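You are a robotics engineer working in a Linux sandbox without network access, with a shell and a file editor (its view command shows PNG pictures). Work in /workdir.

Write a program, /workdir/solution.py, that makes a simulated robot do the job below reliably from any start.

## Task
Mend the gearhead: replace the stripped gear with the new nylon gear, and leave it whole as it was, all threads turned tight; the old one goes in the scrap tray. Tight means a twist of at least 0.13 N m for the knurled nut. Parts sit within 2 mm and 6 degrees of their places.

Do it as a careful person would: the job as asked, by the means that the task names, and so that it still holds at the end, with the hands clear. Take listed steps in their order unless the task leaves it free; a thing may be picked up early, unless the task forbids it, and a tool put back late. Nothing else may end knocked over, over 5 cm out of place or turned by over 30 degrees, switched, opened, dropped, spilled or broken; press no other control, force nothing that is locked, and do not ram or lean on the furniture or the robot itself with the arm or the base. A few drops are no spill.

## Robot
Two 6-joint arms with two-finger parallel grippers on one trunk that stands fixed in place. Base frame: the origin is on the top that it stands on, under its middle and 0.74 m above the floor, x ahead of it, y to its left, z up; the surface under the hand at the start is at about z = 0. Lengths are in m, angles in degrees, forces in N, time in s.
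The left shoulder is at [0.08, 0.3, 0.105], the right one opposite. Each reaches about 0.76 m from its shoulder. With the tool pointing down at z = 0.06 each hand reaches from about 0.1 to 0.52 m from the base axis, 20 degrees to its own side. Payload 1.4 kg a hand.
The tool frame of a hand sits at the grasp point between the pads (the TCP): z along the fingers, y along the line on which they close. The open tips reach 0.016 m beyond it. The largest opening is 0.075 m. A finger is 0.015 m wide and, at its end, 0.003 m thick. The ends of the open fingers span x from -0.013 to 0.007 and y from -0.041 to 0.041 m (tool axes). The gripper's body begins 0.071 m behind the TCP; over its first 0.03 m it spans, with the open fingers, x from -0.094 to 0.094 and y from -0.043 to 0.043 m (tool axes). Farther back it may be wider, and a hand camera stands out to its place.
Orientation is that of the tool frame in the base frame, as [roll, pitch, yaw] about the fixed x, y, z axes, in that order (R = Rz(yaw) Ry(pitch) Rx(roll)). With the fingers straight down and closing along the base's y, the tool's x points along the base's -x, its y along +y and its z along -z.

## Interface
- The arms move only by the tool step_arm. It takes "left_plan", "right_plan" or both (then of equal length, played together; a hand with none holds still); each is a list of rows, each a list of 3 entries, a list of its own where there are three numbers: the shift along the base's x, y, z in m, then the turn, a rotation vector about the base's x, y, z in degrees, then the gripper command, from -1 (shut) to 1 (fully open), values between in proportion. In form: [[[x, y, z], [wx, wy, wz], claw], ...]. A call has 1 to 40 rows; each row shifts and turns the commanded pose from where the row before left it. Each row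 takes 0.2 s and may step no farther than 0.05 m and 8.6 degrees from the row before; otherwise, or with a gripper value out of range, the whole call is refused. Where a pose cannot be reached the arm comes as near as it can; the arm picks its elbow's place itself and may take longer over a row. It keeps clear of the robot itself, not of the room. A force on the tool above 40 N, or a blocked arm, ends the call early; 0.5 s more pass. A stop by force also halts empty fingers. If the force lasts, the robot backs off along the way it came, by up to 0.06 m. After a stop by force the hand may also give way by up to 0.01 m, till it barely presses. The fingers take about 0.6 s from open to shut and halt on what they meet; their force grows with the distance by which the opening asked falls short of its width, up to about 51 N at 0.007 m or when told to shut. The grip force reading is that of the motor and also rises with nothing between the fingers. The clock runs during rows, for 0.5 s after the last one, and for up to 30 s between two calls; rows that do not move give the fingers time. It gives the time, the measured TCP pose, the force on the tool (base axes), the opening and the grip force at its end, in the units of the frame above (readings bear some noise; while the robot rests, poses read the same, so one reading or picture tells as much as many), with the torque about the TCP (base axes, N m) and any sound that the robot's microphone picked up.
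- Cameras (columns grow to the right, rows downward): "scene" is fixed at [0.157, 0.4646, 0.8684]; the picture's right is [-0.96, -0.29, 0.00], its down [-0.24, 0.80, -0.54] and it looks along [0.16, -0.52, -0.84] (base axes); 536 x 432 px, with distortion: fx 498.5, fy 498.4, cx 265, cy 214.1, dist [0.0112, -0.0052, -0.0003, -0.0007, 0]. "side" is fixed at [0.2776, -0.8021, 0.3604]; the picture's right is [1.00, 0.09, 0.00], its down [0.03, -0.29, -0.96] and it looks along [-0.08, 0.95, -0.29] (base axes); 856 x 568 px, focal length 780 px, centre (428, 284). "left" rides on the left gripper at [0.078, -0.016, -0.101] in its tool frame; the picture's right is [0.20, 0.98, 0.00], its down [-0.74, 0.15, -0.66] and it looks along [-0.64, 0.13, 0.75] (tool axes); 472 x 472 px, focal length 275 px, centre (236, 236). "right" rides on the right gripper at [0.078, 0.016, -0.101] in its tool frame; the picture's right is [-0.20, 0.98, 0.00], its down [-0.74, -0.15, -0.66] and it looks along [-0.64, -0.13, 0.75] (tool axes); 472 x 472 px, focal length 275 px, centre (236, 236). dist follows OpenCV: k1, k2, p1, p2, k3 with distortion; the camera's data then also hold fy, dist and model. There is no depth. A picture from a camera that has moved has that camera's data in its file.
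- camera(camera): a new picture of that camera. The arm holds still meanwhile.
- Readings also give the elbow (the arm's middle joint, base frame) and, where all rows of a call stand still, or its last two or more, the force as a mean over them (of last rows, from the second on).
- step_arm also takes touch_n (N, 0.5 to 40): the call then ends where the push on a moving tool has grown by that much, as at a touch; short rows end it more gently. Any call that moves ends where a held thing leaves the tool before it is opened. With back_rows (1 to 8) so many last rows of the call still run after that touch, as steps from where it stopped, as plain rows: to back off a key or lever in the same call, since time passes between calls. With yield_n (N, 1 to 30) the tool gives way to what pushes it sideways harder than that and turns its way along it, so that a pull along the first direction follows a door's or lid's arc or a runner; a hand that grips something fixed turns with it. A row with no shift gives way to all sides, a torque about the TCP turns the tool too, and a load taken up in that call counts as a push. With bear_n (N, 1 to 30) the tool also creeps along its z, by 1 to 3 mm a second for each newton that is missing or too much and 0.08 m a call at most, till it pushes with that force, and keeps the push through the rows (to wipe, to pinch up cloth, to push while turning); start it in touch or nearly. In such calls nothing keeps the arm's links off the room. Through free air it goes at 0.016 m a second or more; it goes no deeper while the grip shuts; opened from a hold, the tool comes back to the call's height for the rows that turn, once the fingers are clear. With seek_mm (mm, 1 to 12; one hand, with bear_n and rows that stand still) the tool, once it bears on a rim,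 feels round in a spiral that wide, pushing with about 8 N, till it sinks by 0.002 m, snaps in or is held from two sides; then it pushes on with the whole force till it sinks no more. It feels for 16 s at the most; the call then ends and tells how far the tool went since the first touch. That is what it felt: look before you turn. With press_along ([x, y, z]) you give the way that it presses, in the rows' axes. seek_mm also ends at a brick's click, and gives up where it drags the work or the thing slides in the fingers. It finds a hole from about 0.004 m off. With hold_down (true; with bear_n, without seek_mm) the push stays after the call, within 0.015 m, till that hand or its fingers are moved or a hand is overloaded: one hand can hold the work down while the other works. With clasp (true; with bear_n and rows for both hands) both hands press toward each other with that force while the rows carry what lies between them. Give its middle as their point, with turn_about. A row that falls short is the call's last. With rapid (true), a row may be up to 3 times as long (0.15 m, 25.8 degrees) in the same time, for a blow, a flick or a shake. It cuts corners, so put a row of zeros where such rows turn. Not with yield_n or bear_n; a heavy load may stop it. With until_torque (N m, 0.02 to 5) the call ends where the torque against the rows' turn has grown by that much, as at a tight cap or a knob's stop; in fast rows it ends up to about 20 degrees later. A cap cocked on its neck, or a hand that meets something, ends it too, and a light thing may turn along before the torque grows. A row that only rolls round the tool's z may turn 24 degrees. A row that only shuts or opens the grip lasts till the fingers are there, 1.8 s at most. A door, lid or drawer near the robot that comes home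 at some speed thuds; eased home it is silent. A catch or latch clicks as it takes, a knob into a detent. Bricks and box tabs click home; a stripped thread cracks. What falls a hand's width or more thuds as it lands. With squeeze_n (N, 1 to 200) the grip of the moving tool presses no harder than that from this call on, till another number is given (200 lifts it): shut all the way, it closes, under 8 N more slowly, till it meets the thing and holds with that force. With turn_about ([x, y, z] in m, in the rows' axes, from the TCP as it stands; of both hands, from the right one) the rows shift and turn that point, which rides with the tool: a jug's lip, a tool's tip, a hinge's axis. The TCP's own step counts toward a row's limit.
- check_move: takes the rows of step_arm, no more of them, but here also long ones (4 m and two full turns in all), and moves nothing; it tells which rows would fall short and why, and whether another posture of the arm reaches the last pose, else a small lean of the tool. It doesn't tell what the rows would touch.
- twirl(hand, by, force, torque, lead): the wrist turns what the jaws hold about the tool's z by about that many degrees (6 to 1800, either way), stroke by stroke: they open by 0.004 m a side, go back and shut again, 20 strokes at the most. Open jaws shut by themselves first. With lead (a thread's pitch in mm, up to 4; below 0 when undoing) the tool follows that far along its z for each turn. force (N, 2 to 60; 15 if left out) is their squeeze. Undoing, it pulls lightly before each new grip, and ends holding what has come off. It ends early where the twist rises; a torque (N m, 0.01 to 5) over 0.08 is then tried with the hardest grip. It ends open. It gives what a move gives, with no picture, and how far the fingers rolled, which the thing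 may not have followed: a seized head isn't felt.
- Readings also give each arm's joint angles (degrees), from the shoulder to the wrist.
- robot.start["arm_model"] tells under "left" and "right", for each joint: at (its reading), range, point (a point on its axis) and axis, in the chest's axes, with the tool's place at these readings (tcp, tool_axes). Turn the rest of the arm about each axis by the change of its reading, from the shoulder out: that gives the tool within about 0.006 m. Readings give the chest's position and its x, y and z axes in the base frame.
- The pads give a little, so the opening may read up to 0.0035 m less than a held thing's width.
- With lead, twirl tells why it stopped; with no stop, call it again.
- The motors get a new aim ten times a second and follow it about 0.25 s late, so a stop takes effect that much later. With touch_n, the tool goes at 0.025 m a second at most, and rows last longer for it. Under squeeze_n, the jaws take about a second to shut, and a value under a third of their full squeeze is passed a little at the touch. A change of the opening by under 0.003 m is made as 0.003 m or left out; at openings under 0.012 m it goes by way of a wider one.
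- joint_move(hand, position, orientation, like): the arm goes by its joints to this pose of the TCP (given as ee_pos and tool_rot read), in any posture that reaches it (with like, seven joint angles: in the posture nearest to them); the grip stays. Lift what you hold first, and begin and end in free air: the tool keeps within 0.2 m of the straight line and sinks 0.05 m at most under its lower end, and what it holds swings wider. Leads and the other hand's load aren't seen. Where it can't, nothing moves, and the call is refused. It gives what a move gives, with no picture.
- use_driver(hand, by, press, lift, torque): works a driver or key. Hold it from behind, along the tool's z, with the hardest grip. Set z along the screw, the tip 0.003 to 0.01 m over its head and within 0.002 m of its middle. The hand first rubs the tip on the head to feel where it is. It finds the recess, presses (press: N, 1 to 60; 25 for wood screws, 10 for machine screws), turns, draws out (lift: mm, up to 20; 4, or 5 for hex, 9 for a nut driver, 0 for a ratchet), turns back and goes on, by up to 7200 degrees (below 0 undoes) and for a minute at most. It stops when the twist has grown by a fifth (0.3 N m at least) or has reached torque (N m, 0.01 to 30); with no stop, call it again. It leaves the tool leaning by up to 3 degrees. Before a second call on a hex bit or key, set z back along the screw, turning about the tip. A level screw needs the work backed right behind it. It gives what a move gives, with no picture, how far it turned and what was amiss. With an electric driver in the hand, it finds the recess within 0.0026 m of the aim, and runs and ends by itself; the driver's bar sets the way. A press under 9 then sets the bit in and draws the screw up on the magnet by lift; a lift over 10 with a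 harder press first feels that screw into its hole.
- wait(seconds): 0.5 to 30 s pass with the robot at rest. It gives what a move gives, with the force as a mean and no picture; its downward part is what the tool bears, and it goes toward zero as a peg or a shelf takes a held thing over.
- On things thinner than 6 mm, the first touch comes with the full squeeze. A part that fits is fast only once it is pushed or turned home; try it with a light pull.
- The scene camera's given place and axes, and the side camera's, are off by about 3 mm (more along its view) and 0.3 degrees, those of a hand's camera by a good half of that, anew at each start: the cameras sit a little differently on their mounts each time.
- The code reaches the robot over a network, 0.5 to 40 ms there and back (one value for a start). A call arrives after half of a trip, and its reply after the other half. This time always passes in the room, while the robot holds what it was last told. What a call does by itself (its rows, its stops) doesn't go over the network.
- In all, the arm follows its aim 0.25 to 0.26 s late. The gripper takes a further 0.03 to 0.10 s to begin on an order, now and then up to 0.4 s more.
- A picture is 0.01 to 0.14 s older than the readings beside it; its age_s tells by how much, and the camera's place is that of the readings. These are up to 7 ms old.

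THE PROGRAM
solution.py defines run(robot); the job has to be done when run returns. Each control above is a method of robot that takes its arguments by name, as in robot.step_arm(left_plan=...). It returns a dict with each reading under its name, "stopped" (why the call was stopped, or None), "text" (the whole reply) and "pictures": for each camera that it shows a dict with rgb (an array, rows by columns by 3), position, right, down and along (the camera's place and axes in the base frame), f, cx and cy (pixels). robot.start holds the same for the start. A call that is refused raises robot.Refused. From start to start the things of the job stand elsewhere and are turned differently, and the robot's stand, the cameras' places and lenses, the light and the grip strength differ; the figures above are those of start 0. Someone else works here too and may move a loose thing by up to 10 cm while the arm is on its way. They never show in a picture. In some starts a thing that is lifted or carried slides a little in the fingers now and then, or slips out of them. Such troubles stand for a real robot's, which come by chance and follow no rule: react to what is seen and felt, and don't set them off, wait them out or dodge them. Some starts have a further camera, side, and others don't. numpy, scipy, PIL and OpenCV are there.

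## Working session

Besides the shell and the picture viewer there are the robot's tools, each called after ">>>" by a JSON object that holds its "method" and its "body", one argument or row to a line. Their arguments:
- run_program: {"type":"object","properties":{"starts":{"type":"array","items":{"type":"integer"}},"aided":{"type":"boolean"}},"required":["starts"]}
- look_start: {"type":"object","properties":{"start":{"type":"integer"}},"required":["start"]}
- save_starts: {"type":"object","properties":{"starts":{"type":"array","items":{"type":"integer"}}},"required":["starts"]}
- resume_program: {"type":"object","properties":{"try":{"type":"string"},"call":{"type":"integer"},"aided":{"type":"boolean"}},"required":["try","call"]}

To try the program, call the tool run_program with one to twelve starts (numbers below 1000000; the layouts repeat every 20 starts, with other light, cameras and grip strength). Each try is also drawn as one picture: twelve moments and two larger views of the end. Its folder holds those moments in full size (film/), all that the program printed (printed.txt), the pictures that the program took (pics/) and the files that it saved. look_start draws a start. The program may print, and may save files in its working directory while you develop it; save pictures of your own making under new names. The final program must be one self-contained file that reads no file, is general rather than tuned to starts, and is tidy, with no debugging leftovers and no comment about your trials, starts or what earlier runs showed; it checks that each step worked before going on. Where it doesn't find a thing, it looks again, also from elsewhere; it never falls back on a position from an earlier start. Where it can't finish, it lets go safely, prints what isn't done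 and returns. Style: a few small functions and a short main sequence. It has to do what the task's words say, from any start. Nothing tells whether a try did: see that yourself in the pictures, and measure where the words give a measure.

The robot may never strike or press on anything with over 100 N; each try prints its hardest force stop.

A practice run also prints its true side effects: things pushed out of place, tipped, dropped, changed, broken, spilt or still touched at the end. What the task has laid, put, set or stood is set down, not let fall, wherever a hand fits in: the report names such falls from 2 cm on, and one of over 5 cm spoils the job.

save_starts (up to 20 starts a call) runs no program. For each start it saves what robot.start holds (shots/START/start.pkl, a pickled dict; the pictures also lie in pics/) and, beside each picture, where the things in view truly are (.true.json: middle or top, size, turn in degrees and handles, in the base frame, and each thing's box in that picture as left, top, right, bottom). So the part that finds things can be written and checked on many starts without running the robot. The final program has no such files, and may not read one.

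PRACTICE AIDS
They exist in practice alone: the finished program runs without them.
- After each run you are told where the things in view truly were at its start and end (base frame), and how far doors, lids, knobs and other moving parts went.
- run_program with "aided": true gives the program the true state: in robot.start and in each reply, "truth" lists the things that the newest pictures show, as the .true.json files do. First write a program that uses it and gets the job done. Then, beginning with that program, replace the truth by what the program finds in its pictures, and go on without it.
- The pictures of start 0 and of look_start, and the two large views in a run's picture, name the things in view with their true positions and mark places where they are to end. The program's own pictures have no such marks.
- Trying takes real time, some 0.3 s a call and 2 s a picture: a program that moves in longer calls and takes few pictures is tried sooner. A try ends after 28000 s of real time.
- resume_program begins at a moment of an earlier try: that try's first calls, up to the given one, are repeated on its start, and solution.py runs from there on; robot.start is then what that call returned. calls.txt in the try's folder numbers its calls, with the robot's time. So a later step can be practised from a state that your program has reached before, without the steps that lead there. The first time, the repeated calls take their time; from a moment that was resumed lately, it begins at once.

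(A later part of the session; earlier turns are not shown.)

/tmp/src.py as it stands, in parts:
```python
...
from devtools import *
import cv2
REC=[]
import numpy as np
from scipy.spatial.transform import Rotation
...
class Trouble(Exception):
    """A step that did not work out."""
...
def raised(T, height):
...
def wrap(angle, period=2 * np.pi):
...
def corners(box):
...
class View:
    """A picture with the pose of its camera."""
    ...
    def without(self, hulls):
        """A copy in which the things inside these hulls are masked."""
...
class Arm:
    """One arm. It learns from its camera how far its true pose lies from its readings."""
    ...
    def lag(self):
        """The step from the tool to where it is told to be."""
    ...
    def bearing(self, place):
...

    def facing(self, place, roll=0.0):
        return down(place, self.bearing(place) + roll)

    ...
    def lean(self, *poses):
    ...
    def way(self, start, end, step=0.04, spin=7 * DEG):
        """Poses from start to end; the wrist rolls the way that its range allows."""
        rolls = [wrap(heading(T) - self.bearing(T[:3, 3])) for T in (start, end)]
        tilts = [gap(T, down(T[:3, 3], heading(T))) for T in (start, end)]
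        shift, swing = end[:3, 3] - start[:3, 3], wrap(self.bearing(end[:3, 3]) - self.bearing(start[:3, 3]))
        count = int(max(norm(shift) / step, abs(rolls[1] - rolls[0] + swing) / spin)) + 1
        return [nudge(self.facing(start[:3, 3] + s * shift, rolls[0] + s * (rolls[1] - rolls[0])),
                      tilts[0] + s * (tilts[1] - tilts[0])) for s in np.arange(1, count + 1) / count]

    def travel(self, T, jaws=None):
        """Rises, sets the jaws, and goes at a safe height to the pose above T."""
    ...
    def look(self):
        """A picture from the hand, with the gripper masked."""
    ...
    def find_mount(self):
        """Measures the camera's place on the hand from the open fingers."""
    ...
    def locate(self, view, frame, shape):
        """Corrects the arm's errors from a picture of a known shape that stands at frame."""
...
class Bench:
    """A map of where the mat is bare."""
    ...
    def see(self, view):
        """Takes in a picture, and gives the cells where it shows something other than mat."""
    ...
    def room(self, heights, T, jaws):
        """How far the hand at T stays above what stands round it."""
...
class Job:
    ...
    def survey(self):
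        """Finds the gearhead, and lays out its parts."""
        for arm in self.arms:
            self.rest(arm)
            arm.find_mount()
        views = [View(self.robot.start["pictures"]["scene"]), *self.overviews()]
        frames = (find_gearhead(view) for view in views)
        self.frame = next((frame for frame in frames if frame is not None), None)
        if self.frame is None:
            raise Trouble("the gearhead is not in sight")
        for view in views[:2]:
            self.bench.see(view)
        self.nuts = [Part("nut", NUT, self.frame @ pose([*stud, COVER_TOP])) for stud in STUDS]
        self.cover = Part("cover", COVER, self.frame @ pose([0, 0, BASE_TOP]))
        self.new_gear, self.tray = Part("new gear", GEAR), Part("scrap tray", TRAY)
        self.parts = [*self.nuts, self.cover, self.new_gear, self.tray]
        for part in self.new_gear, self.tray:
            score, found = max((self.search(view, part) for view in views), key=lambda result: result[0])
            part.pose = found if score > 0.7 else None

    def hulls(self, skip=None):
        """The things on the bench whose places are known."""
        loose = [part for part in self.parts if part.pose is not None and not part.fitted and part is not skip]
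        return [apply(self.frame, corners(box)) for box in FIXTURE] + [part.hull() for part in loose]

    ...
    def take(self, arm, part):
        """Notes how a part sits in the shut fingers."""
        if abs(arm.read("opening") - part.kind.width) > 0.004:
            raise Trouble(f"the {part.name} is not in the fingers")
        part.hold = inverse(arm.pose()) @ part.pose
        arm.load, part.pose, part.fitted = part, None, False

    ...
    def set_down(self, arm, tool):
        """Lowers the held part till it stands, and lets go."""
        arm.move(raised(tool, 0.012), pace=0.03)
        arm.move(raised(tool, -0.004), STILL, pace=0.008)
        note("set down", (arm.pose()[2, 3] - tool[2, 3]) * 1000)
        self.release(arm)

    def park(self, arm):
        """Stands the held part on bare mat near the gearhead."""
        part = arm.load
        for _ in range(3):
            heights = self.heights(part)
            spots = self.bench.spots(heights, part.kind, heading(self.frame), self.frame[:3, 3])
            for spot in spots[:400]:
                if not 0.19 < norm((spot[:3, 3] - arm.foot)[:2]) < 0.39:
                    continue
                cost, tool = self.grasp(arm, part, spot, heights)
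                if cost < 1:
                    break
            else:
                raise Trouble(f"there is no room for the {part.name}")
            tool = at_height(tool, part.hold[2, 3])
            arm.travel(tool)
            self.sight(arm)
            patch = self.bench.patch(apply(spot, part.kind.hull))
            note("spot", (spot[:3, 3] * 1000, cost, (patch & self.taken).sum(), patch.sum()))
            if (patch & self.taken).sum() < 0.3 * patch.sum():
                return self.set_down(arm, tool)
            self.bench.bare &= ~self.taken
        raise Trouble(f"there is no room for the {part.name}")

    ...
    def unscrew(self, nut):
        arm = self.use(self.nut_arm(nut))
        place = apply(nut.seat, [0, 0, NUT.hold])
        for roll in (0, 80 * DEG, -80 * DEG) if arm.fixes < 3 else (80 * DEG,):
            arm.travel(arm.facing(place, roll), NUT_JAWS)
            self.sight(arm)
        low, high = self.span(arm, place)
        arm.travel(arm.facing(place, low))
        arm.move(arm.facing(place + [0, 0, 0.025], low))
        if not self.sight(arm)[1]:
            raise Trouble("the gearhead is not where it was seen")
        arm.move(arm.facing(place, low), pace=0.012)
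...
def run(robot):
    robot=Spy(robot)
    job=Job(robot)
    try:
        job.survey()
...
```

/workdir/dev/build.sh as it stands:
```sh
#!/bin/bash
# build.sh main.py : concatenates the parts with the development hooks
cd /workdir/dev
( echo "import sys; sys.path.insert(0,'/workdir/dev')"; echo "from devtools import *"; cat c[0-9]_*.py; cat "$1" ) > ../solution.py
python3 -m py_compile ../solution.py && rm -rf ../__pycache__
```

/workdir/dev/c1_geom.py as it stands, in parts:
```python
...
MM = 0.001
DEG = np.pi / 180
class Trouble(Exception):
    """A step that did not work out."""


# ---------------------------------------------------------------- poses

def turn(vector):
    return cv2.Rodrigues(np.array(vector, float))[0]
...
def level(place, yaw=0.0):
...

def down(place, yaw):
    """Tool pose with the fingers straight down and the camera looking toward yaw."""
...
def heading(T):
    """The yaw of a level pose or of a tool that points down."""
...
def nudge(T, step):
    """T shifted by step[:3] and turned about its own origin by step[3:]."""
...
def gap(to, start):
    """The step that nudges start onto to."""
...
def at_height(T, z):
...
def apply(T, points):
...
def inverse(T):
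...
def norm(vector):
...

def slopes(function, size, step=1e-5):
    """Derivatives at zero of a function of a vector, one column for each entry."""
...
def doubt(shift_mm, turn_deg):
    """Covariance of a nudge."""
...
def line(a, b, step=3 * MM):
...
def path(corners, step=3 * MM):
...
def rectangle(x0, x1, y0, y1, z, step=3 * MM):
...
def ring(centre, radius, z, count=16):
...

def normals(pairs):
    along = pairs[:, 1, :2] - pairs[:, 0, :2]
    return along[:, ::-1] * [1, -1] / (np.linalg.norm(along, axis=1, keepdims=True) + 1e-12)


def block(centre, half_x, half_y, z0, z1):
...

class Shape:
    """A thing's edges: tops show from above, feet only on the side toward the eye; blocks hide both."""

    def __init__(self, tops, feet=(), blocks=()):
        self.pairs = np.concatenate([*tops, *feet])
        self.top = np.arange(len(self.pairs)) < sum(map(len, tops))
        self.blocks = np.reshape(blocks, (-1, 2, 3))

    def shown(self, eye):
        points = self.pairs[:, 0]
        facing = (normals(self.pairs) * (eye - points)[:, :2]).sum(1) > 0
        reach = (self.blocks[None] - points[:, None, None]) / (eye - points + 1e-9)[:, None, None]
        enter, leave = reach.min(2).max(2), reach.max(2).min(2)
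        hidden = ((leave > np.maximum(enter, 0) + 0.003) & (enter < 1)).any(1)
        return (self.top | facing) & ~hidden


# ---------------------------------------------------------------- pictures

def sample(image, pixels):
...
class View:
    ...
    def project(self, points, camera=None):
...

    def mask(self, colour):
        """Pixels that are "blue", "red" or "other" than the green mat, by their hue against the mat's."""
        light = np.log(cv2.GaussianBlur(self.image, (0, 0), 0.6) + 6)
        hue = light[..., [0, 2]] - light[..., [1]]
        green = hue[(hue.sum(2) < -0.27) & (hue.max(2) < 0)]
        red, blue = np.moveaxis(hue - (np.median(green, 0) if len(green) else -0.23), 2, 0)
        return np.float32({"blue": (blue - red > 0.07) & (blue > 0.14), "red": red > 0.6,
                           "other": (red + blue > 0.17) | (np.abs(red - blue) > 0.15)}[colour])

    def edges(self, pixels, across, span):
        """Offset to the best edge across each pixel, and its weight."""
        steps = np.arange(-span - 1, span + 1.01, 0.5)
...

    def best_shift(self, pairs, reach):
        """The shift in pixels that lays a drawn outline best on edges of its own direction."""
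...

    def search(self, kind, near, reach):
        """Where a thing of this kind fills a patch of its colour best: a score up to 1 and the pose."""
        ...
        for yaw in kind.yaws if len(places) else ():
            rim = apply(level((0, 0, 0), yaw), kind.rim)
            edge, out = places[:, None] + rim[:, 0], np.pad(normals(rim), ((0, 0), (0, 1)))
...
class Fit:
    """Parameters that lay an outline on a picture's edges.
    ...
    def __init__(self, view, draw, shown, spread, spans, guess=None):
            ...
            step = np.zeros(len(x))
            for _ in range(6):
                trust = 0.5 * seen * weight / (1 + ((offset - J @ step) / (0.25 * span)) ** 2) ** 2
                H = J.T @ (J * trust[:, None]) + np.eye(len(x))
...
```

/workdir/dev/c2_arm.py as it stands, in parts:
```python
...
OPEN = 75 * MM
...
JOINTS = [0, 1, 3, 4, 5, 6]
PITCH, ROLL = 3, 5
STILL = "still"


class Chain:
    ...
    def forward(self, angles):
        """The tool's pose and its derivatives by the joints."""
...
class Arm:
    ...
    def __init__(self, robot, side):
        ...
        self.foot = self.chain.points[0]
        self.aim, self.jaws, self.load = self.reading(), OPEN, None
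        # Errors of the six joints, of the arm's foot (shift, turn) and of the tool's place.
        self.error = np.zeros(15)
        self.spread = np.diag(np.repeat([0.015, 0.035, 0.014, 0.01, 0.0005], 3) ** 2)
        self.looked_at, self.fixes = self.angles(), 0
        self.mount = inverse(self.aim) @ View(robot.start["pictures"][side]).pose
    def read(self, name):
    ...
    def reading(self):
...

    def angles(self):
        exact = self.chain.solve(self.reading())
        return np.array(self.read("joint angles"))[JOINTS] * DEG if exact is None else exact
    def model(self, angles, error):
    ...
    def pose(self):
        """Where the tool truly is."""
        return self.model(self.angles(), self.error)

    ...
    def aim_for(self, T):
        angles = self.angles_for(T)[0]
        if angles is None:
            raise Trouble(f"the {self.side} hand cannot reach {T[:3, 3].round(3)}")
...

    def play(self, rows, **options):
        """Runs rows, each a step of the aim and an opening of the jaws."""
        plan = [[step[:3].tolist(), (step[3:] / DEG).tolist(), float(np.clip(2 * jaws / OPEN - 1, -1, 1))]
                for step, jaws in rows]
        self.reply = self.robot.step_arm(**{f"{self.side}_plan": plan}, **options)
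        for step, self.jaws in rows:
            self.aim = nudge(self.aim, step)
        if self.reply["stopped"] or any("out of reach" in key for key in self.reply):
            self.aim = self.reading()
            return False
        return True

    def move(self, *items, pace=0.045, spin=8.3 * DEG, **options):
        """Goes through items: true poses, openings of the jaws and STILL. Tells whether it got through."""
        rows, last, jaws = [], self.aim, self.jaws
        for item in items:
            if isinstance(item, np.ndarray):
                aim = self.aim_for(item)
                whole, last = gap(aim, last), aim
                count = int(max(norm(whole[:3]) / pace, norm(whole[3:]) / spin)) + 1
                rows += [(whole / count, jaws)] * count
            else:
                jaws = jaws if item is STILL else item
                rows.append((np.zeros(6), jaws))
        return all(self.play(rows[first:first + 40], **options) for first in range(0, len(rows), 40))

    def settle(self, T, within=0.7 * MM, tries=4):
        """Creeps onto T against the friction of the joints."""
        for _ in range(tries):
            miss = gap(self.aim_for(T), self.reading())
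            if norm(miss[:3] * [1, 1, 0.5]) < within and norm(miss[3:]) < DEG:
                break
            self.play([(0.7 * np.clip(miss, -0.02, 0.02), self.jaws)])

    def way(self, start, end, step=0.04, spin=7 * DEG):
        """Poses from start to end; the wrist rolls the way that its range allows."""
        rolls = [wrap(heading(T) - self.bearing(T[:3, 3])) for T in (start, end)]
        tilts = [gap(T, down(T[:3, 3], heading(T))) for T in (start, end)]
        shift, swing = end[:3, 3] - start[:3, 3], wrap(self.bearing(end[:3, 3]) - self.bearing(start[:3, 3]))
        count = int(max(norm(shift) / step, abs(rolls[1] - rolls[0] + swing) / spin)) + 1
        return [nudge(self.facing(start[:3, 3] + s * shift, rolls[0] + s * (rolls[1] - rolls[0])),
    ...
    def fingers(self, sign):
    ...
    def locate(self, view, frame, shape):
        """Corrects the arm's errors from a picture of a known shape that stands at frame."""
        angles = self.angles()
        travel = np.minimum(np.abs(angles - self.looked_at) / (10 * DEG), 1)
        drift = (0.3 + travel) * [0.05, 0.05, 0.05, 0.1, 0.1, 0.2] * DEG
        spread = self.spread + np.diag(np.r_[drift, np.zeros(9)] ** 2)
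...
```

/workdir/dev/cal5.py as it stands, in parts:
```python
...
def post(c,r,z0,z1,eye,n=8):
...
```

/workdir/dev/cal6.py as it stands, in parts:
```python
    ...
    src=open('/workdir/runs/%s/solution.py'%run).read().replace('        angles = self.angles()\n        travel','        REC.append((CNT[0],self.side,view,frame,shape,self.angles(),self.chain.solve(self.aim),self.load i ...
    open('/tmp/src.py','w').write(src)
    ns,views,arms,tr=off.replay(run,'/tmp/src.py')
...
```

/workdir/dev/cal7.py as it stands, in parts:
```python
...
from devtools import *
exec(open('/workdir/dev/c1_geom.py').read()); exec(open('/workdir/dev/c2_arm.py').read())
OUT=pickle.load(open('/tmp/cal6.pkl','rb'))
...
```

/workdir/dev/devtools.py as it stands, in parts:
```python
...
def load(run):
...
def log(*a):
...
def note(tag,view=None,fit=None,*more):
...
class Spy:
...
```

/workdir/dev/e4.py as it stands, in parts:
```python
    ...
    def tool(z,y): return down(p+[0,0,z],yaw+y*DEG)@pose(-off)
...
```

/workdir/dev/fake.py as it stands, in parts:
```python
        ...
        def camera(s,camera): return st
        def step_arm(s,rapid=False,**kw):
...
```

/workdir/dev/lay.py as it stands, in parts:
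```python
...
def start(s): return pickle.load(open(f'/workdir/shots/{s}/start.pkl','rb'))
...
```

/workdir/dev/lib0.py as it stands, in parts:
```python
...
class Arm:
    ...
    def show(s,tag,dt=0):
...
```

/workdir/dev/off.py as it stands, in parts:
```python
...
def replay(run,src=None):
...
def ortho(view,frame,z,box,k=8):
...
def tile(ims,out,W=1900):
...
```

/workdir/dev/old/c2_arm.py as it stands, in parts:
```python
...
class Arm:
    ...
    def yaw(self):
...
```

```bash
cd /workdir/dev; mkdir -p old/v1; cp c[0-9]_*.py old/v1/; python3 - <<'E'
import re
def sub(f,a,b):
    s=open(f).read(); assert s.count(a)==1,(f,a,s.count(a)); open(f,'w').write(s.replace(a,b))
f='c1_geom.py'
sub(f,'''    """A step that did not work out."""
''','''    """A step that did not work out."""


class Slipped(Trouble):
    """The thing that was held is no longer in the fingers."""
''')
sub(f,'''def slopes(''','''def variants(T, shifts, yaws):
    """T shifted by each combination of shifts along x, y and z, and turned about its own z by each yaw."""
    steps = np.zeros((np.prod([len(shift) for shift in shifts]), 1, 4, 4))
    steps[:, 0, :3, 3] = np.stack(np.meshgrid(*shifts), -1).reshape(-1, 3)
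    return (steps + [T @ spun(yaw) for yaw in yaws]).reshape(-1, 4, 4)


def slopes(''')
sub(f,'''def down(''','''def spun(yaw):
    return level((0, 0, 0), yaw)


def down(''')
sub(f,'''def normals(pairs):
    along = pairs[:, 1, :2] - pairs[:, 0, :2]
    return along[:, ::-1] * [1, -1] / (np.linalg.norm(along, axis=1, keepdims=True) + 1e-12)
''','''def post(centre, radius, z0, z1, eye):
    """The two flanks of an upright cylinder, seen from eye."""
    aside = (eye[:2] - centre)[::-1] * [1, -1] * radius / norm(eye[:2] - centre)
    return np.concatenate([line([*foot, z0], [*foot, z1]) for foot in (centre - aside, centre + aside)])


def teeth(count, z):
    """The flanks and gaps of a gear with a tooth toward x."""
    root, tip = (0.75 * count + np.array([-1.7, 1.35])) * MM
    tooth = np.concatenate([line((root, s * 1.44 * MM, z), (tip, s * 0.6 * MM, z)) for s in (-1, 1)])
    gaps = apply(spun(np.pi / count), ring((0, 0), root, z, count))
    return np.concatenate([gaps] + [apply(spun(k * 2 * np.pi / count), tooth) for k in range(count)])


def normals(pairs):
    along = pairs[..., 1, :2] - pairs[..., 0, :2]
    return along[..., ::-1] * [1, -1] / (np.linalg.norm(along, axis=-1, keepdims=True) + 1e-12)
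''')
s=open(f).read()
a=s.index('class Shape:'); b=s.index('# ---------------------------------------------------------------- pictures')
s=s[:a]+'''class Shape:
    """A thing's edges, and the blocks that may hide them."""

    def __init__(self, edges, blocks=()):
        self.pairs = np.concatenate(edges)
        self.blocks = np.reshape(blocks, (-1, 2, 3))

    def shown(self, eye):
        points = self.pairs[:, 0]
        reach = (self.blocks[None] - points[:, None, None]) / (eye - points + 1e-9)[:, None, None]
        enter, leave = reach.min(2).max(2), reach.max(2).min(2)
        return ~((leave > np.maximum(enter, 0) + 0.003) & (enter < 1)).any(1)


'''+s[b:]
a=s.index('    def mask(self, colour):'); b=s.index('    def edges(self')
s=s[:a]+'''    def mask(self, colour):
        """Pixels of a colour, told by their hue and brightness against the green mat's."""
        light = np.log(cv2.GaussianBlur(self.image, (0, 0), 0.6) + 6)
        tone = np.dstack([light[..., [0, 2]] - light[..., [1]], light[..., 0]])
        mat = tone[(tone[..., :2].sum(2) < -0.27) & (tone[..., :2].max(2) < 0)]
        red, blue, bright = np.moveaxis(tone - (np.median(mat, 0) if len(mat) else [-0.23, -0.23, 4.7]), 2, 0)
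        other = (red + blue > 0.17) | (np.abs(red - blue) > 0.15)
        return np.float32({"blue": (blue - red > 0.07) & (blue > 0.14), "red": red > 0.6, "other": other,
                           "pale": other & (bright > 0.2), "dark": other & (bright < 0.4)}[colour])

'''+s[b:]
a=s.index('    def best_shift('); b=s.index('    def search(self')
s=s[:a]+'''    def agreement(self, outlines, blur):
        """How well each of some drawn outlines lies on edges of its own direction."""
        gx, gy = (cv2.Sobel(self.image, cv2.CV_32F, *order) / 8 for order in ((1, 0), (0, 1)))
        xx, xy, yy = (gx * gx).sum(2), (gx * gy).sum(2), (gy * gy).sum(2)
        field = np.dstack([xx - yy, 2 * xy]) * ((1 - self.blocked) / (xx + yy + 100))[..., None]
        found = sample(cv2.GaussianBlur(field, (0, 0), blur), outlines[:, :, 0])
        nx, ny = np.moveaxis(normals(outlines), 2, 0)
        return (found[..., 0] * (nx * nx - ny * ny) + found[..., 1] * 2 * nx * ny).sum(1)

    def best_shift(self, pairs, reach):
        """The shift in pixels that lays a drawn outline best on the picture."""
        shifts = np.mgrid[-reach:reach + 1:2, -reach:reach + 1:2].reshape(2, -1).T
        return shifts[self.agreement(pairs + shifts[:, None, None], 2).argmax()] if len(pairs) else np.zeros(2)

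    def measure(self, shape, guesses, spread, keep=5, spans=(2, 1.5, 1.5)):
        """The fit of a shape from the best of many guesses at its pose."""
        points = np.einsum("gij,pkj->gpki", guesses[:, :3, :3], shape.pairs, optimize=True)
        outlines = self.project(points + guesses[:, None, None, :3, 3])
        fits = []
        for T in guesses[np.argsort(-self.agreement(outlines, 0.6))[:keep]]:
            shown = shape.shown(apply(inverse(T), self.pose[:3, 3]))
            fit = Fit(self, lambda x: self.project(apply(nudge(T, x), shape.pairs)), lambda x: shown, spread, spans)
            fit.pose = nudge(T, fit.x)
            fits.append(fit)
        return max(fits, key=lambda fit: fit.count * fit.share)

'''+s[b:]
s=s.replace("rim = apply(level((0, 0, 0), yaw), kind.rim)","rim = apply(spun(yaw), kind.rim)")
s=s.replace('''            for _ in range(6):
                trust = 0.5 * seen * weight / (1 + ((offset - J @ step) / (0.25 * span)) ** 2) ** 2''','''            for scale in np.array([0.8, 0.55, 0.4, 0.3, 0.25, 0.25]) * span:
                trust = 0.5 * seen * weight / (1 + ((offset - J @ step) / scale) ** 2) ** 2''')
open(f,'w').write(s)

f='c2_arm.py'
sub(f,'''PITCH, ROLL = 3, 5
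''','''PITCH, ROLL = 3, 5
PLAY = np.array([0.11, 0, 0, 0.12, 0.1, 0.05]) * DEG
''')
sub(f,'''        self.aim, self.jaws, self.load = self.reading(), OPEN, None
''','''        self.aim, self.jaws, self.load = self.reading(), OPEN, None
        self.angles = self.motors()
''')
sub(f,"self.looked_at, self.fixes = self.angles(), 0","self.looked_at, self.fixes = self.angles, 0")
sub(f,"    def angles(self):\n","    def motors(self):\n")
sub(f,"return self.model(self.angles(), self.error)","return self.model(self.angles, self.error)")
sub(f,"        angles = self.angles()\n        travel","        angles = self.angles\n        travel")
sub(f,"[0.05, 0.05, 0.05, 0.1, 0.1, 0.2] * DEG","[0.08, 0.06, 0.06, 0.12, 0.12, 0.2] * DEG")
s=open(f).read()
a=s.index('    def play(self'); b=s.index('    def way(self')
s=s[:a]+'''    def play(self, rows, **options):
        """Runs rows, each a step of the aim and an opening of the jaws."""
        plan = [[step[:3].tolist(), (step[3:] / DEG).tolist(), float(np.clip(2 * jaws / OPEN - 1, -1, 1))]
                for step, jaws in rows]
        self.reply = self.robot.step_arm(**{f"{self.side}_plan": plan}, **options)
        motors = self.motors()
        self.angles = np.clip(self.angles, motors - PLAY, motors + PLAY)
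        for step, self.jaws in rows:
            self.aim = nudge(self.aim, step)
        through = not self.reply["stopped"] and not any("out of reach" in key for key in self.reply)
        if not through:
            self.aim = self.reading()
        if self.load is not None and not self.holds(self.load.kind):
            raise Slipped(f"the {self.load.name} has slipped from the fingers")
        return through

    def holds(self, kind):
        return abs(self.read("opening") - kind.width) < 4 * MM

    def move(self, *items, pace=0.045, spin=8.3 * DEG, steady=False, **options):
        """Goes through items: true poses, openings of the jaws and STILL. Tells whether it got through.

        With steady, the aim keeps the lead that it now has over the tool.
        """
        rows, last, jaws = [], self.chain.forward(self.angles)[0] if steady else self.aim, self.jaws
        for item in items:
            if isinstance(item, np.ndarray):
                aim = self.aim_for(item)
                whole, last = gap(aim, last), aim
                count = int(max(norm(whole[:3]) / pace, norm(whole[3:]) / spin)) + 1
                rows += [(whole / count, jaws)] * count
            else:
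                jaws = jaws if item is STILL else item
                rows.append((np.zeros(6), jaws))
        return all(self.play(rows[first:first + 40], **options) for first in range(0, len(rows), 40))

    def settle(self, T, within=0.7 * MM, tries=4):
        """Creeps onto T against the friction of the joints. Tells whether it was there already."""
        for count in range(tries):
            miss = gap(self.aim_for(T), self.chain.forward(self.angles)[0])
            if norm(miss[:3] * [1, 1, 0.4]) < within and norm(miss[3:]) < 0.8 * DEG:
                return count == 0
            self.play([(0.75 * np.clip(miss, *np.outer([-1, 1], [0.02] * 3 + [0.06] * 3)), self.jaws)])
        return False

'''+s[b:]
open(f,'w').write(s)
E
cat > c3_model.py <<'E'


# ---------------------------------------------------------------- the things
# The gearhead's frame lies on the bench under the middle of its cover, the output shaft toward -y.
# A part's frame lies in the middle of its underside.

AXIS = np.zeros(2)
STUDS = [np.array([x * 19.5, y * 59]) * MM for y in (-1, 1) for x in (-1, 1)]
SHAFT, MIDDLE, INPUT = np.array([[0, -29.8], [0, 0.6], [0, 29.6]]) * MM
BASE_TOP, COVER_TOP = 24 * MM, 53 * MM
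FIXTURE = [block(AXIS, 0.0445, 0.1047, 0, 0.009), block(AXIS, 0.0175, 0.092, 0, 0.022),
           block(AXIS, 0.029, 0.068, 0, 0.066), block(SHAFT, 0.005, 0.005, 0, 0.077)]
PINION = 12
ANY_WAY = np.arange(0, 360, 15) * DEG


class Kind:
    """What a thing looks like and how it is held.

    rim is the border of its patch of colour, and turns are the yaws in which its edges look different.
    The fingers shut to width with the tool at hold from the thing's frame, heading toward one of grips.
    It is free of its pins when it has risen by entry.
    """

    def __init__(self, edges, rim, colour, turns=(0,), width=0.0, hold=(0, 0, 0), grips=ANY_WAY, entry=0.0, teeth=0):
        self.shape, self.rim, self.colour, self.turns = Shape(edges), rim, colour, turns
        self.width, self.hold, self.grips, self.entry, self.teeth = width, hold, grips, entry, teeth
        reach = np.linalg.norm(rim[:, 0, :2], axis=1)
        self.round = np.ptp(reach) < MM
        self.margin = min(0.25 * reach.min(), 6 * MM)
        self.yaws = [0] if self.round else np.arange(0, 180, 5) * DEG
        self.hull = np.vstack([self.shape.pairs[:, 0], rim[:, 0], rim[:, 0] * [1, 1, 0]])

    def held(self, grip):
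        """The thing's pose in the tool's frame."""
        return inverse(spun(grip) @ down(self.hold, 0))


class Part:
    """A thing of the job: fitted at its seat, loose at its pose, or held at hold in a hand."""

    def __init__(self, name, kind, seat=None, fitted=True):
        self.name, self.kind, self.seat, self.fitted = name, kind, seat, fitted
        self.pose, self.hold = seat if fitted else None, None

    def hull(self):
        return apply(self.pose, self.kind.hull)


def cover_edges(z):
    edges = [rectangle(-0.0121, 0.0121, -0.0081, 0.0422, z + 0.0002)]
    edges += [ring(stud, 0.0039, z, 10) for stud in STUDS]
    for s in (-1, 1):
        edges += [line((s * 0.029, -0.046, z), (s * 0.029, 0.046, z)),
                  line((-0.009, s * 0.068, z), (0.009, s * 0.068, z))]
    return edges


def nut_edges(centre, z):
    return [ring(centre, 0.0092, z + 0.013, 27), ring(centre, 0.003, z + 0.013, 10)]


def cluster(colour, height):
    """A gear wheel with a pinion on top."""
    return Kind([teeth(26, 0.0057), teeth(PINION, height), ring(AXIS, 0.003, height, 10)],
                ring(AXIS, 0.0195, 0.006, 20), colour, np.arange(-90, 90, 2) * DEG, 0.0195, (0, 0, 0.023),
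                np.arange(15, 360, 30) * DEG, 0.016, 26)


NUT = Kind(nut_edges(AXIS, 0), ring(AXIS, 0.0092, 0.013), "other", width=0.0175, hold=(0, 0, 0.0215), entry=0.006)
COVER = Kind(cover_edges(0.029), rectangle(-0.029, 0.029, -0.068, 0.068, 0.029, 0.012), "blue",
             np.add.outer([0, 180], np.arange(-4, 5, 2)).ravel() * DEG, 0.057, (-0.018, 0, 0.028),
             np.array([90, -90]) * DEG, 0.035)
NEW_GEAR, OLD_GEAR, BRASS_GEAR = cluster("pale", 0.0148), cluster("dark", 0.0148), cluster("other", 0.0128)
OUTPUT_GEAR = Kind([apply(spun(np.pi / 28), teeth(28, 0.0207)), ring(AXIS, 0.0038, 0.052, 10)],
                   ring(AXIS, 0.021, 0.021, 20), "other", np.arange(-6, 7, 2) * DEG, 0.0075, (0, 0, 0.042),
                   entry=0.017, teeth=28)
TRAY = Kind([rectangle(-0.065, 0.065, -0.05, 0.05, 0.035)], rectangle(-0.065, 0.065, -0.05, 0.05, 0.035, 0.012), "red")


def gearhead_shape(eye, nuts, covered, geared):
    """The gearhead's edges with these nuts on, with or without its cover and its output gear."""
    edges = [rectangle(-0.0445, 0.0445, -0.1047, 0.1047, 0.0053)]
    blocks = [block(AXIS, 0.0282, 0.067, 0, (COVER_TOP if covered else BASE_TOP) - 0.0005),
              block(AXIS, 0.016, 0.091, 0, 0.017)]
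    for s in (-1, 1):
        edges.append(path([(-0.0174, s * 0.07, 0.0177), (-0.0174, s * 0.0916, 0.0177),
                           (0.0174, s * 0.0916, 0.0177), (0.0174, s * 0.07, 0.0177)]))
    if covered:
        edges += cover_edges(COVER_TOP)
    else:
        edges += [post(stud, 0.003, 0.027, 0.056, eye) for stud in STUDS]
        edges += [line((s * 0.0287, -0.058, BASE_TOP), (s * 0.0287, 0.058, BASE_TOP), 4 * MM) for s in (-1, 1)]
        edges += [line((-0.02, s * 0.0675, BASE_TOP), (0.02, s * 0.0675, BASE_TOP)) for s in (-1, 1)]
        edges += [ring(MIDDLE, 0.0023, 0.0473, 10), ring(INPUT, 0.0023, 0.0404, 10)]
        blocks += [block(INPUT, 0.019, 0.019, 0, 0.03), block(MIDDLE, 0.019, 0.019, 0, 0.037)]
    if geared:
        edges.append(ring(SHAFT, 0.0038, 0.0765, 10))
        blocks += [block(SHAFT, 0.004, 0.004, 0, 0.076), block(SHAFT, 0.02, 0.02, 0, 0.045)]
    for stud in nuts:
        edges += nut_edges(stud, COVER_TOP)
        blocks.append(block(stud, 0.009, 0.009, 0, 0.065))
    return Shape(edges, blocks)


def find_gearhead(view):
    """The gearhead's frame in a picture of the bench, or None."""
    score, cover = view.search(COVER, np.array([0.3, 0, BASE_TOP]), 0.3)
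    if score < 0.3:
        return None
    guesses = np.array([at_height(cover, 0) @ level((x * MM, y * MM, 0), flip)
                        for flip in (0, np.pi) for x in (-3, 3) for y in range(-18, 19, 6)])
    fit = view.measure(gearhead_shape(None, STUDS, True, True), guesses, doubt([10, 10, 0.01], [0.01, 0.01, 5]),
                       len(guesses), (4, 3, 2, 1.5, 1.5))
    note("gearhead", view, fit, score)
    return level(fit.pose[:3, 3], heading(fit.pose)) if fit.share > 0.68 and fit.count > 80 else None
E
cat >> devtools.py <<'E'
ARM=('aim','jaws','error','spread','looked_at','fixes','mount','angles')
def checkpoint(job,name):
    st=dict(call=CNT[0],start=job.robot.start,frame=job.frame,bare=job.bench.bare,resting=[a.side for a in job.resting],
        arms={a.side:({k:getattr(a,k) for k in ARM},{k:v for k,v in a.reply.items() if k!='pictures'},None if a.load is None else job.parts.index(a.load)) for a in job.arms},
        parts=[(p.name,p.pose,p.fitted,p.hold,p.seat) for p in job.parts])
    pickle.dump(st,open('cp%s.pkl'%name,'wb')); log('=== checkpoint',name,'after call',CNT[0])
def restore(Job,spy,path):
    st=pickle.load(open('/workdir/runs/'+path+'.pkl','rb')); spy.start=st['start']; CNT[0]=st['call']
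    job=Job(spy); job.frame=st['frame']; job.bench.bare=st['bare']; job.lay_out()
    for p,(n,ps,f,h,seat) in zip(job.parts,st['parts']):
        assert p.name==n,(p.name,n); p.pose,p.fitted,p.hold=ps,f,h
        if seat is not None: p.seat=seat
    for a in job.arms:
        d,a.reply,l=st['arms'][a.side]; a.__dict__.update(d); a.load=None if l is None else job.parts[l]
        if a.side in st['resting']: job.resting.add(a)
    return job
E
cd /workdir; python3 - <<'E'
import sys; sys.path.insert(0,'/workdir/dev')
import off,cv2,numpy as np,pickle
ns,views,arms,tr=off.replay('010_start16')
fr=ns['find_gearhead'](ns['View'](tr[0][2]['pictures']['scene']))
ims=[off.ortho(views[k],fr,53,(-35,35,-75,75),6) for k in (101,105)]
v=views[112]
off.tile(ims,'pics/z1.png')
E
```

```text
(no output)
```

View /workdir/pics/z1.png

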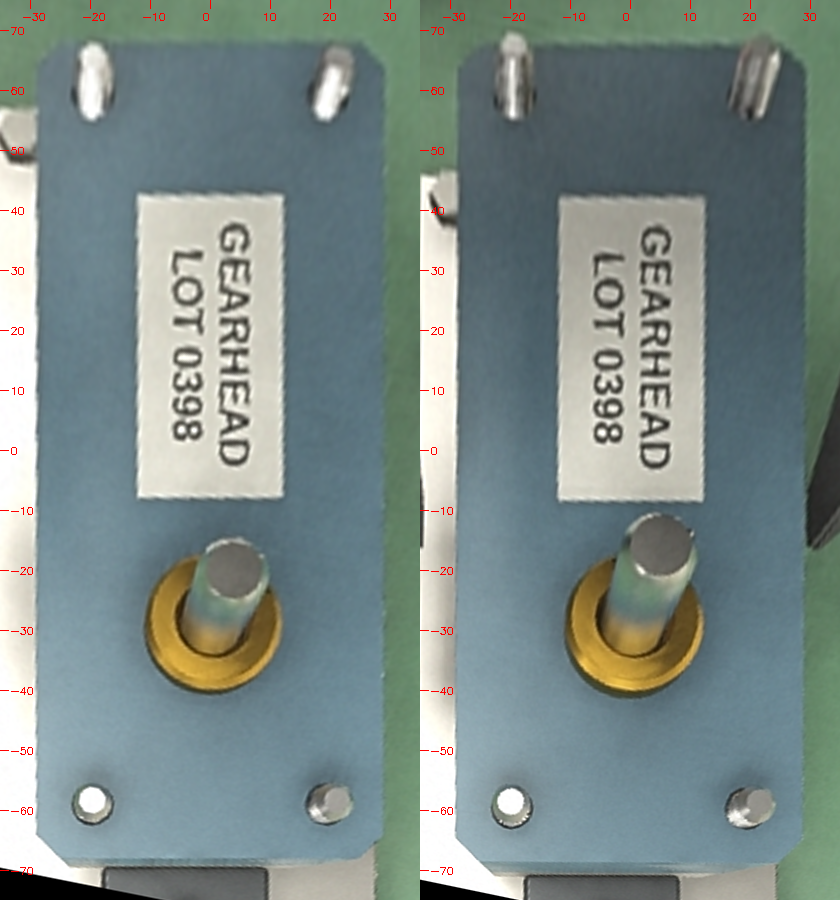

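```bash
cd /workdir/dev; python3 - <<'E'
def sub(f,a,b):
    s=open(f).read(); assert s.count(a)==1,(f,a,s.count(a)); open(f,'w').write(s.replace(a,b))
f='c3_model.py'
sub(f,"    edges += [ring(stud, 0.0039, z, 10) for stud in STUDS]\n","")
sub(f,'''COVER = Kind(cover_edges(0.029), rectangle(''','''COVER = Kind(cover_edges(0.029) + [ring(stud, 0.0035, 0.029, 10) for stud in STUDS],
             rectangle(''')
E
cat > c5_job.py <<'E'


# ---------------------------------------------------------------- the job

MAST = block(AXIS, 0.04, 0.04, 0, 1)
SPAN = 116 * DEG
LEAD = 1 * MM / (2 * np.pi)
SLACK = 10 * MM
TIGHT = 2.1 * DEG


def steps(reach, step):
    return np.arange(-int(reach / step), int(reach / step) + 1) * step


class Job:
    def __init__(self, robot):
        self.robot, self.bench, self.frame = robot, Bench(), None
        self.arms = [Arm(robot, side) for side in ("right", "left")]
        self.resting = set()

    # ------------------------------------------------------------ looking

    def rest(self, arm):
        if arm not in self.resting:
            arm.travel(arm.facing(arm.foot + [0.2, 0.1 * arm.foot[1], 0]))
            self.resting.add(arm)

    def use(self, arm):
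        for other in self.arms:
            if other is not arm:
                self.rest(other)
        self.resting.discard(arm)
        return arm

    def overviews(self):
        for arm in self.arms:
            self.rest(arm)
        for name in ("scene", "side"):
            if name in self.robot.start["pictures"]:
                yield View(self.robot.camera(camera=name)["pictures"][name])

    def lay_out(self):
        def seat(centre, z):
            return self.frame @ pose([*centre, z])

        self.nuts = [Part("nut", NUT, seat(stud, COVER_TOP)) for stud in STUDS]
        self.cover = Part("cover", COVER, seat(AXIS, BASE_TOP))
        self.output = Part("output gear", OUTPUT_GEAR, seat(SHAFT, 0.0245))
        self.old_gear = Part("stripped gear", OLD_GEAR, seat(MIDDLE, 0.0315))
        self.new_gear = Part("new gear", NEW_GEAR, seat(MIDDLE, 0.0315), False)
        self.brass = Part("brass gear", BRASS_GEAR, seat(INPUT, 0.0245))
        self.tray = Part("scrap tray", TRAY, None, False)
        self.parts = [*self.nuts, self.cover, self.output, self.old_gear, self.new_gear, self.brass, self.tray]

    def survey(self):
        """Finds the gearhead, and lays out its parts."""
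        views = [View(self.robot.start["pictures"]["scene"]), *self.overviews()]
        for arm in self.arms:
            arm.find_mount()
        frames = (find_gearhead(view) for view in views)
        self.frame = next((frame for frame in frames if frame is not None), None)
        if self.frame is None:
            raise Trouble("the gearhead is not in sight")
        for view in views[:2]:
            self.bench.see(view)
        self.lay_out()
        for part in self.new_gear, self.tray:
            score, found = max((self.search(view, part, self.frame, 0.42) for view in views), key=lambda pair: pair[0])
            part.pose = found if score > 0.7 else None

    def hulls(self, skip=None):
        """The things on the bench whose places are known."""
        loose = [part for part in self.parts if part.pose is not None and not part.fitted and part is not skip]
        return [apply(self.frame, corners(box)) for box in FIXTURE] + [part.hull() for part in loose]

    def heights(self, part):
        return self.bench.heights(self.hulls(part) + [corners(MAST)], None if part.pose is None else part.hull())

    def search(self, view, part, near, reach):
        return view.without(self.hulls(part)).search(part.kind, near[:3, 3] * [1, 1, 0], reach)

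    def sight(self, arm):
        """Looks with a hand, and measures what it holds and where it is. Tells whether the gearhead showed."""
        view = arm.look()
        if arm.load is not None:
            self.check_hold(arm, view)
            view = view.without([apply(view.pose @ inverse(arm.mount) @ arm.load.hold, arm.load.kind.hull)])
        nuts = [stud for stud, nut in zip(STUDS, self.nuts) if nut.fitted]
        shape = gearhead_shape(apply(inverse(self.frame), view.pose[:3, 3]), nuts, self.cover.fitted, self.output.fitted)
        located = arm.locate(view, self.frame, shape)
        view.pose, self.view = arm.pose() @ arm.mount, view
        self.taken = self.bench.see(view) if arm.fixes else np.zeros_like(self.bench.bare)
        note("at", apply(inverse(self.frame), arm.pose()[:3, 3]) * 1000)
        return located

    def check_hold(self, arm, view):
        """Measures how the held part sits in the fingers."""
        part, view = arm.load, view.without([])
        view.pose = arm.mount
        for reach in 0.002, 0.008:
            turns = [yaw for yaw in part.kind.turns if abs(yaw) < 9 * DEG]
            guesses = variants(part.hold, (steps(reach, 0.6 * MM), [0], steps(reach, 2 * MM)), turns)
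            fit = view.measure(part.kind.shape, guesses, doubt([2, 0.5, 1.5], [0.7, 2, 2 * (len(turns) > 1) + 0.01]))
            note("hold", view, fit, fit.pose[:3, 3] * 1000, fit.pose[:2, 2] / DEG)
            if fit.share > 0.65 and fit.count > 12:
                part.hold = fit.pose
                return True
        return False

    def measure(self, part, near, reach):
        """Looks for the edges of a part that stands about at near in the newest picture."""
        kind, grid = part.kind, steps(reach, 0.7 * MM if part.kind.round else 1.5 * MM)
        fit = self.view.measure(kind.shape, variants(near, (grid, grid, [0]), kind.turns),
                                doubt([2, 2, 0.7], [0.3, 0.3, 2 * (len(kind.turns) > 1) + 0.01]))
        note(part.name, self.view, fit, fit.pose[:3, 3] * 1000, heading(fit.pose) / DEG)
        if fit.share > 0.65 and fit.count > 0.35 * len(kind.shape.pairs):
            return level(fit.pose[:3, 3], heading(fit.pose))
        return None

    def spot(self, part):
        """Looks for a loose part in the newest picture, near where it was. Tells whether it showed."""
        for reach in 0.015, 0.13:
            score, found = self.search(self.view, part, part.pose, reach)
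            note("search", (part.name, reach, score))
            if score > 0.55:
                found = self.measure(part, found @ spun(heading(part.pose) * part.kind.round), 0.003)
                if found is not None:
                    part.pose = found
                    return True
        return False

    def hunt(self, part):
        """Gives the likely poses of a lost part, from more and more pictures."""
        near = self.frame if part.pose is None else part.pose
        stands = [(arm, arm.facing(apply(level(arm.foot, bearing * np.sign(arm.foot[1])), [radius, 0, 0]), roll))
                  for arm in self.arms for bearing in np.array([-70, -35, 0, 35]) * DEG
                  for radius, roll in ((0.37, 0), (0.25, 1.2), (0.25, -1.2))]

        def views():
            yield from self.overviews()
            for arm, stand in sorted(stands, key=lambda pair: norm((pair[1] - near)[:2, 3])):
                self.use(arm).travel(stand, OPEN)
                self.sight(arm)
                yield self.view

        for view in views():
            score, found = self.search(view, part, near, 0.3)
            note("hunt", (part.name, score))
            if score > 0.65:
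                yield found
        raise Trouble(f"the {part.name} is not to be found")

    # ------------------------------------------------------------ carrying

    def grasp(self, arm, part, T, holds=None):
        """The best tool pose for a part that stands on the bench at T, with its cost."""
        heights, best = self.heights(part), (np.inf, None)
        for hold in holds or [part.kind.held(grip) for grip in part.kind.grips]:
            tool = T @ inverse(hold)
            tight = max(0, 0.01 - self.bench.room(heights, tool, part.kind.width + SLACK + 4 * MM))
            cost = tight / (2 * MM) + 0.2 * abs(arm.roll(tool))
            if cost < best[0]:
                best = min(best, (cost + arm.lean(raised(tool, 0.02)) / (2 * DEG), tool), key=lambda pair: pair[0])
        return best

    def take(self, arm, part, tool):
        """Comes down round a part and shuts the fingers. Tells whether it is held."""
        arm.move(raised(tool, 0.004), pace=0.012)
        arm.settle(tool, MM, 3)
        hold = inverse(arm.pose()) @ part.pose
        arm.move(0.0, STILL)
        if not arm.holds(part.kind):
            return False
        hold[1, 3] = 0
        arm.load, part.hold, part.pose, part.fitted = part, hold, None, False
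        return True

    def release(self, arm):
        """Eases the arm and opens the fingers; the part stays where it stands."""
        part, arm.load = arm.load, None
        T = arm.pose() @ part.hold
        part.pose = level(T[:3, 3] * [1, 1, 0], heading(T))
        arm.play([(-arm.lag() * [0.7, 0.7, 0.4, 0.7, 0.7, 0.7], 0.0)])
        arm.move(min(OPEN, part.kind.width + SLACK))

    def set_down(self, arm, tool):
        """Lowers the held part till it stands, and lets go."""
        arm.move(raised(tool, 0.012), pace=0.03)
        arm.move(raised(tool, -0.004), STILL, pace=0.006, steady=True)
        note("set down", (arm.pose()[2, 3] - tool[2, 3]) * 1000)
        self.release(arm)

    def turned_holds(self, part):
        return [part.hold @ spun(yaw) for yaw in (ANY_WAY if part.kind.round else (0, np.pi))]

    def park(self, arm, taker=None):
        """Stands the held part on bare mat near the gearhead, where the taker's hand can have it, too."""
        part = arm.load
        for _ in range(3):
            spots = self.bench.spots(self.heights(part), part.kind, heading(self.frame), self.frame[:3, 3])
            spots = [spot for spot in spots
                     if all(0.19 < norm((spot[:3, 3] - hand.foot)[:2]) < 0.39 for hand in (arm, taker or arm))]
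            for spot in spots[:100]:
                cost, tool = self.grasp(arm, part, spot, self.turned_holds(part))
                if cost < 1 and (taker is None or self.grasp(taker, part, spot)[0] < 1):
                    break
            else:
                break
            arm.travel(tool)
            self.sight(arm)
            patch = self.bench.patch(apply(spot, part.kind.hull))
            note("spot", (spot[:3, 3] * 1000, cost, (patch & self.taken).sum(), patch.sum()))
            if (patch & self.taken).sum() < 0.3 * patch.sum():
                return self.set_down(arm, self.grasp(arm, part, spot, self.turned_holds(part))[1])
            self.bench.bare &= ~self.taken
        raise Trouble(f"there is no room for the {part.name}")

    def pick(self, arm, part):
        """Tries once to pick up a loose part: True if it is held, False if it was elsewhere, None if it didn't show."""
        tool = self.grasp(arm, part, part.pose)[1]
        self.use(arm).travel(tool, min(OPEN, part.kind.width + 2 * SLACK))
        for rise in 0.03, None:
            self.sight(arm)
            if not self.spot(part):
                return None
            last, (cost, tool) = tool, self.grasp(arm, part, part.pose)
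            if tool is None or norm(gap(tool, last)[:2]) > (0.02 if rise else 0.006):
                return False
            arm.move(*arm.way(arm.pose(), raised(tool, rise or 0.02)), min(OPEN, part.kind.width + SLACK + 4 * MM))
        return self.take(arm, part, tool)

    def fetch(self, arm, part):
        """Gets a loose part into this hand from wherever it is; the other hand brings it nearer if need be."""
        guesses, shown = self.hunt(part), None if part.pose is None else True
        for _ in range(12):
            if shown is None:
                part.pose = next(guesses)
            costs = {hand: self.grasp(hand, part, part.pose)[0] for hand in self.arms}
            hand = arm if costs[arm] < min(costs.values()) + 1.5 else min(costs, key=costs.get)
            shown = self.pick(hand, part) if costs[hand] < np.inf else None
            if shown and hand is arm and part.hold[2, 2] < -np.cos(3 * DEG):
                return
            if shown:
                self.park(hand, arm)
        raise Trouble(f"the {part.name} cannot be picked up")

    # ------------------------------------------------------------ the gearhead

    def along(self, arm, part, holds):
        """Of some ways to hold a part at its seat, the one with the camera looking along the gearhead."""
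        def cost(hold):
            tool = part.seat @ inverse(hold)
            return 2 * abs(wrap(heading(tool) - heading(self.frame) - np.pi / 2, np.pi)) + abs(arm.roll(tool))

        return min(holds, key=cost)

    def arm_for(self, part):
        def cost(arm):
            tool = part.seat @ inverse(self.along(arm, part, [part.kind.held(grip) for grip in part.kind.grips]))
            return arm.lean(raised(tool, part.kind.entry + 0.006)) / DEG + (arm.side == "left")

        return min(self.arms, key=cost)

    def get_bearings(self, arm, place):
        """Lets a hand that has hardly seen the gearhead look at it from several sides."""
        for roll in (0, 80 * DEG, -80 * DEG) if arm.fixes < 3 else ():
            arm.travel(arm.facing(place, roll))
            self.sight(arm)

    def lift_out(self, part):
        """Draws a fitted part straight up off its pins."""
        arm = self.use(self.arm_for(part))
        self.get_bearings(arm, part.seat[:3, 3])
        tool = part.seat @ inverse(self.along(arm, part, [part.kind.held(grip) for grip in part.kind.grips]))
        arm.travel(tool, min(OPEN, part.kind.width + SLACK + 8 * MM))
        self.sight(arm)
        arm.move(raised(tool, 0.025))
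        if not self.sight(arm):
            raise Trouble("the gearhead is not where it was seen")
        if not self.take(arm, part, tool):
            raise Trouble(f"the {part.name} is not in the fingers")
        arm.move(*arm.way(arm.pose(), raised(arm.pose(), part.kind.entry + 0.008), 0.005), steady=True)
        return arm

    def line_up(self, arm, rise):
        """Brings the held part to rest over its seat."""
        part = arm.load
        arm.move(*arm.way(arm.pose(), raised(part.seat, rise + 0.004) @ inverse(part.hold)))
        arm.settle(raised(part.seat, rise) @ inverse(part.hold), 0.5 * MM, 2)
        for _ in range(3):
            self.sight(arm)
            note("miss", gap(arm.pose() @ part.hold, part.seat) * 1000)
            if arm.settle(raised(part.seat, rise) @ inverse(part.hold), 0.45 * MM):
                break
E
python3 - <<'E'
def sub(f,a,b):
    s=open(f).read(); assert s.count(a)==1,(f,a,s.count(a)); open(f,'w').write(s.replace(a,b))
f='c2_arm.py'
sub(f,'''    def facing(self''','''    def roll(self, T):
        return wrap(heading(T) - self.bearing(T[:3, 3]))

    def facing(self''')
sub(f,"rolls = [wrap(heading(T) - self.bearing(T[:3, 3])) for T in (start, end)]","rolls = [self.roll(start), self.roll(end)]")
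E
cat > mkcp.py <<'E'
import sys; sys.path.insert(0,'/workdir/dev')
import off,numpy as np,pickle
src=open('/workdir/runs/010_start16/solution.py').read().replace("    job=Job(robot)\n","    job=Job(robot); JOBS.append(job)\n").replace('import cv2\n','import cv2\nJOBS=[]\n',1)
open('/tmp/src.py','w').write(src)
ns,views,arms,tr=off.replay('010_start16','/tmp/src.py'); job=ns['JOBS'][0]; F=job.frame; P=ns['pose']
parts=[(p.name,p.pose,p.fitted,None,None) for p in job.nuts+[job.cover]]
parts+=[('output gear',F@P([0,-.0298,.0245]),True,None,None),('stripped gear',F@P([0,.0006,.0315]),True,None,None),('new gear',job.new_gear.pose,False,None,None),('brass gear',F@P([0,.0296,.0245]),True,None,None),('scrap tray',job.tray.pose,False,None,None)]
st=dict(call=137,start=tr[0][2],frame=F,bare=job.bench.bare,resting=['left','right'],parts=parts,
 arms={a.side:(dict(aim=a.aim,jaws=a.jaws,error=a.error,spread=a.spread+np.eye(15)*1e-7,looked_at=a.looked_at,fixes=a.fixes,mount=a.mount,angles=a.angles()),a.reply,None) for a in job.arms})
pickle.dump(st,open('/workdir/runs/010_start16/cp137.pkl','wb')); print([(p[0],p[1][:3,3]) for p in parts])
E
python3 mkcp.py
cat > e7.py <<'E'

def run(robot):
    robot=Spy(robot)
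    job=restore(Job,robot,'010_start16/cp137')
    try:
        job.park(job.lift_out(job.output))
        arm=job.lift_out(job.old_gear)
        arm.travel(arm.pose()); job.sight(arm)
        for name in('scene','side'): robot.camera(camera=name)
        job.line_up(arm,.019)
        checkpoint(job,'A')
    except Trouble as e:
        print('trouble',e)
E
./build.sh e7.py; cat ../runs/010_start16/calls.txt | tail -3
```

```text
[('nut', array([ 0.346, -0.095,  0.   ])), ('nut', array([ 0.186, -0.093,  0.   ])), ('nut', array([ 0.185, -0.132,  0.   ])), ('nut', array([ 0.344, -0.046,  0.   ])), ('cover', array([ 0.113, -0.093,  0.   ])), ('output gear', array([ 0.268, -0.125,  0.025])), ('stripped gear', array([ 0.268, -0.095,  0.032])), ('new gear', array([ 0.37 , -0.213,  0.   ])), ('brass gear', array([ 0.268, -0.066,  0.025])), ('scrap tray', array([0.218, 0.142, 0.   ]))]
135 359.0 s step_arm
136 359.0 s camera
137 359.1 s camera
```

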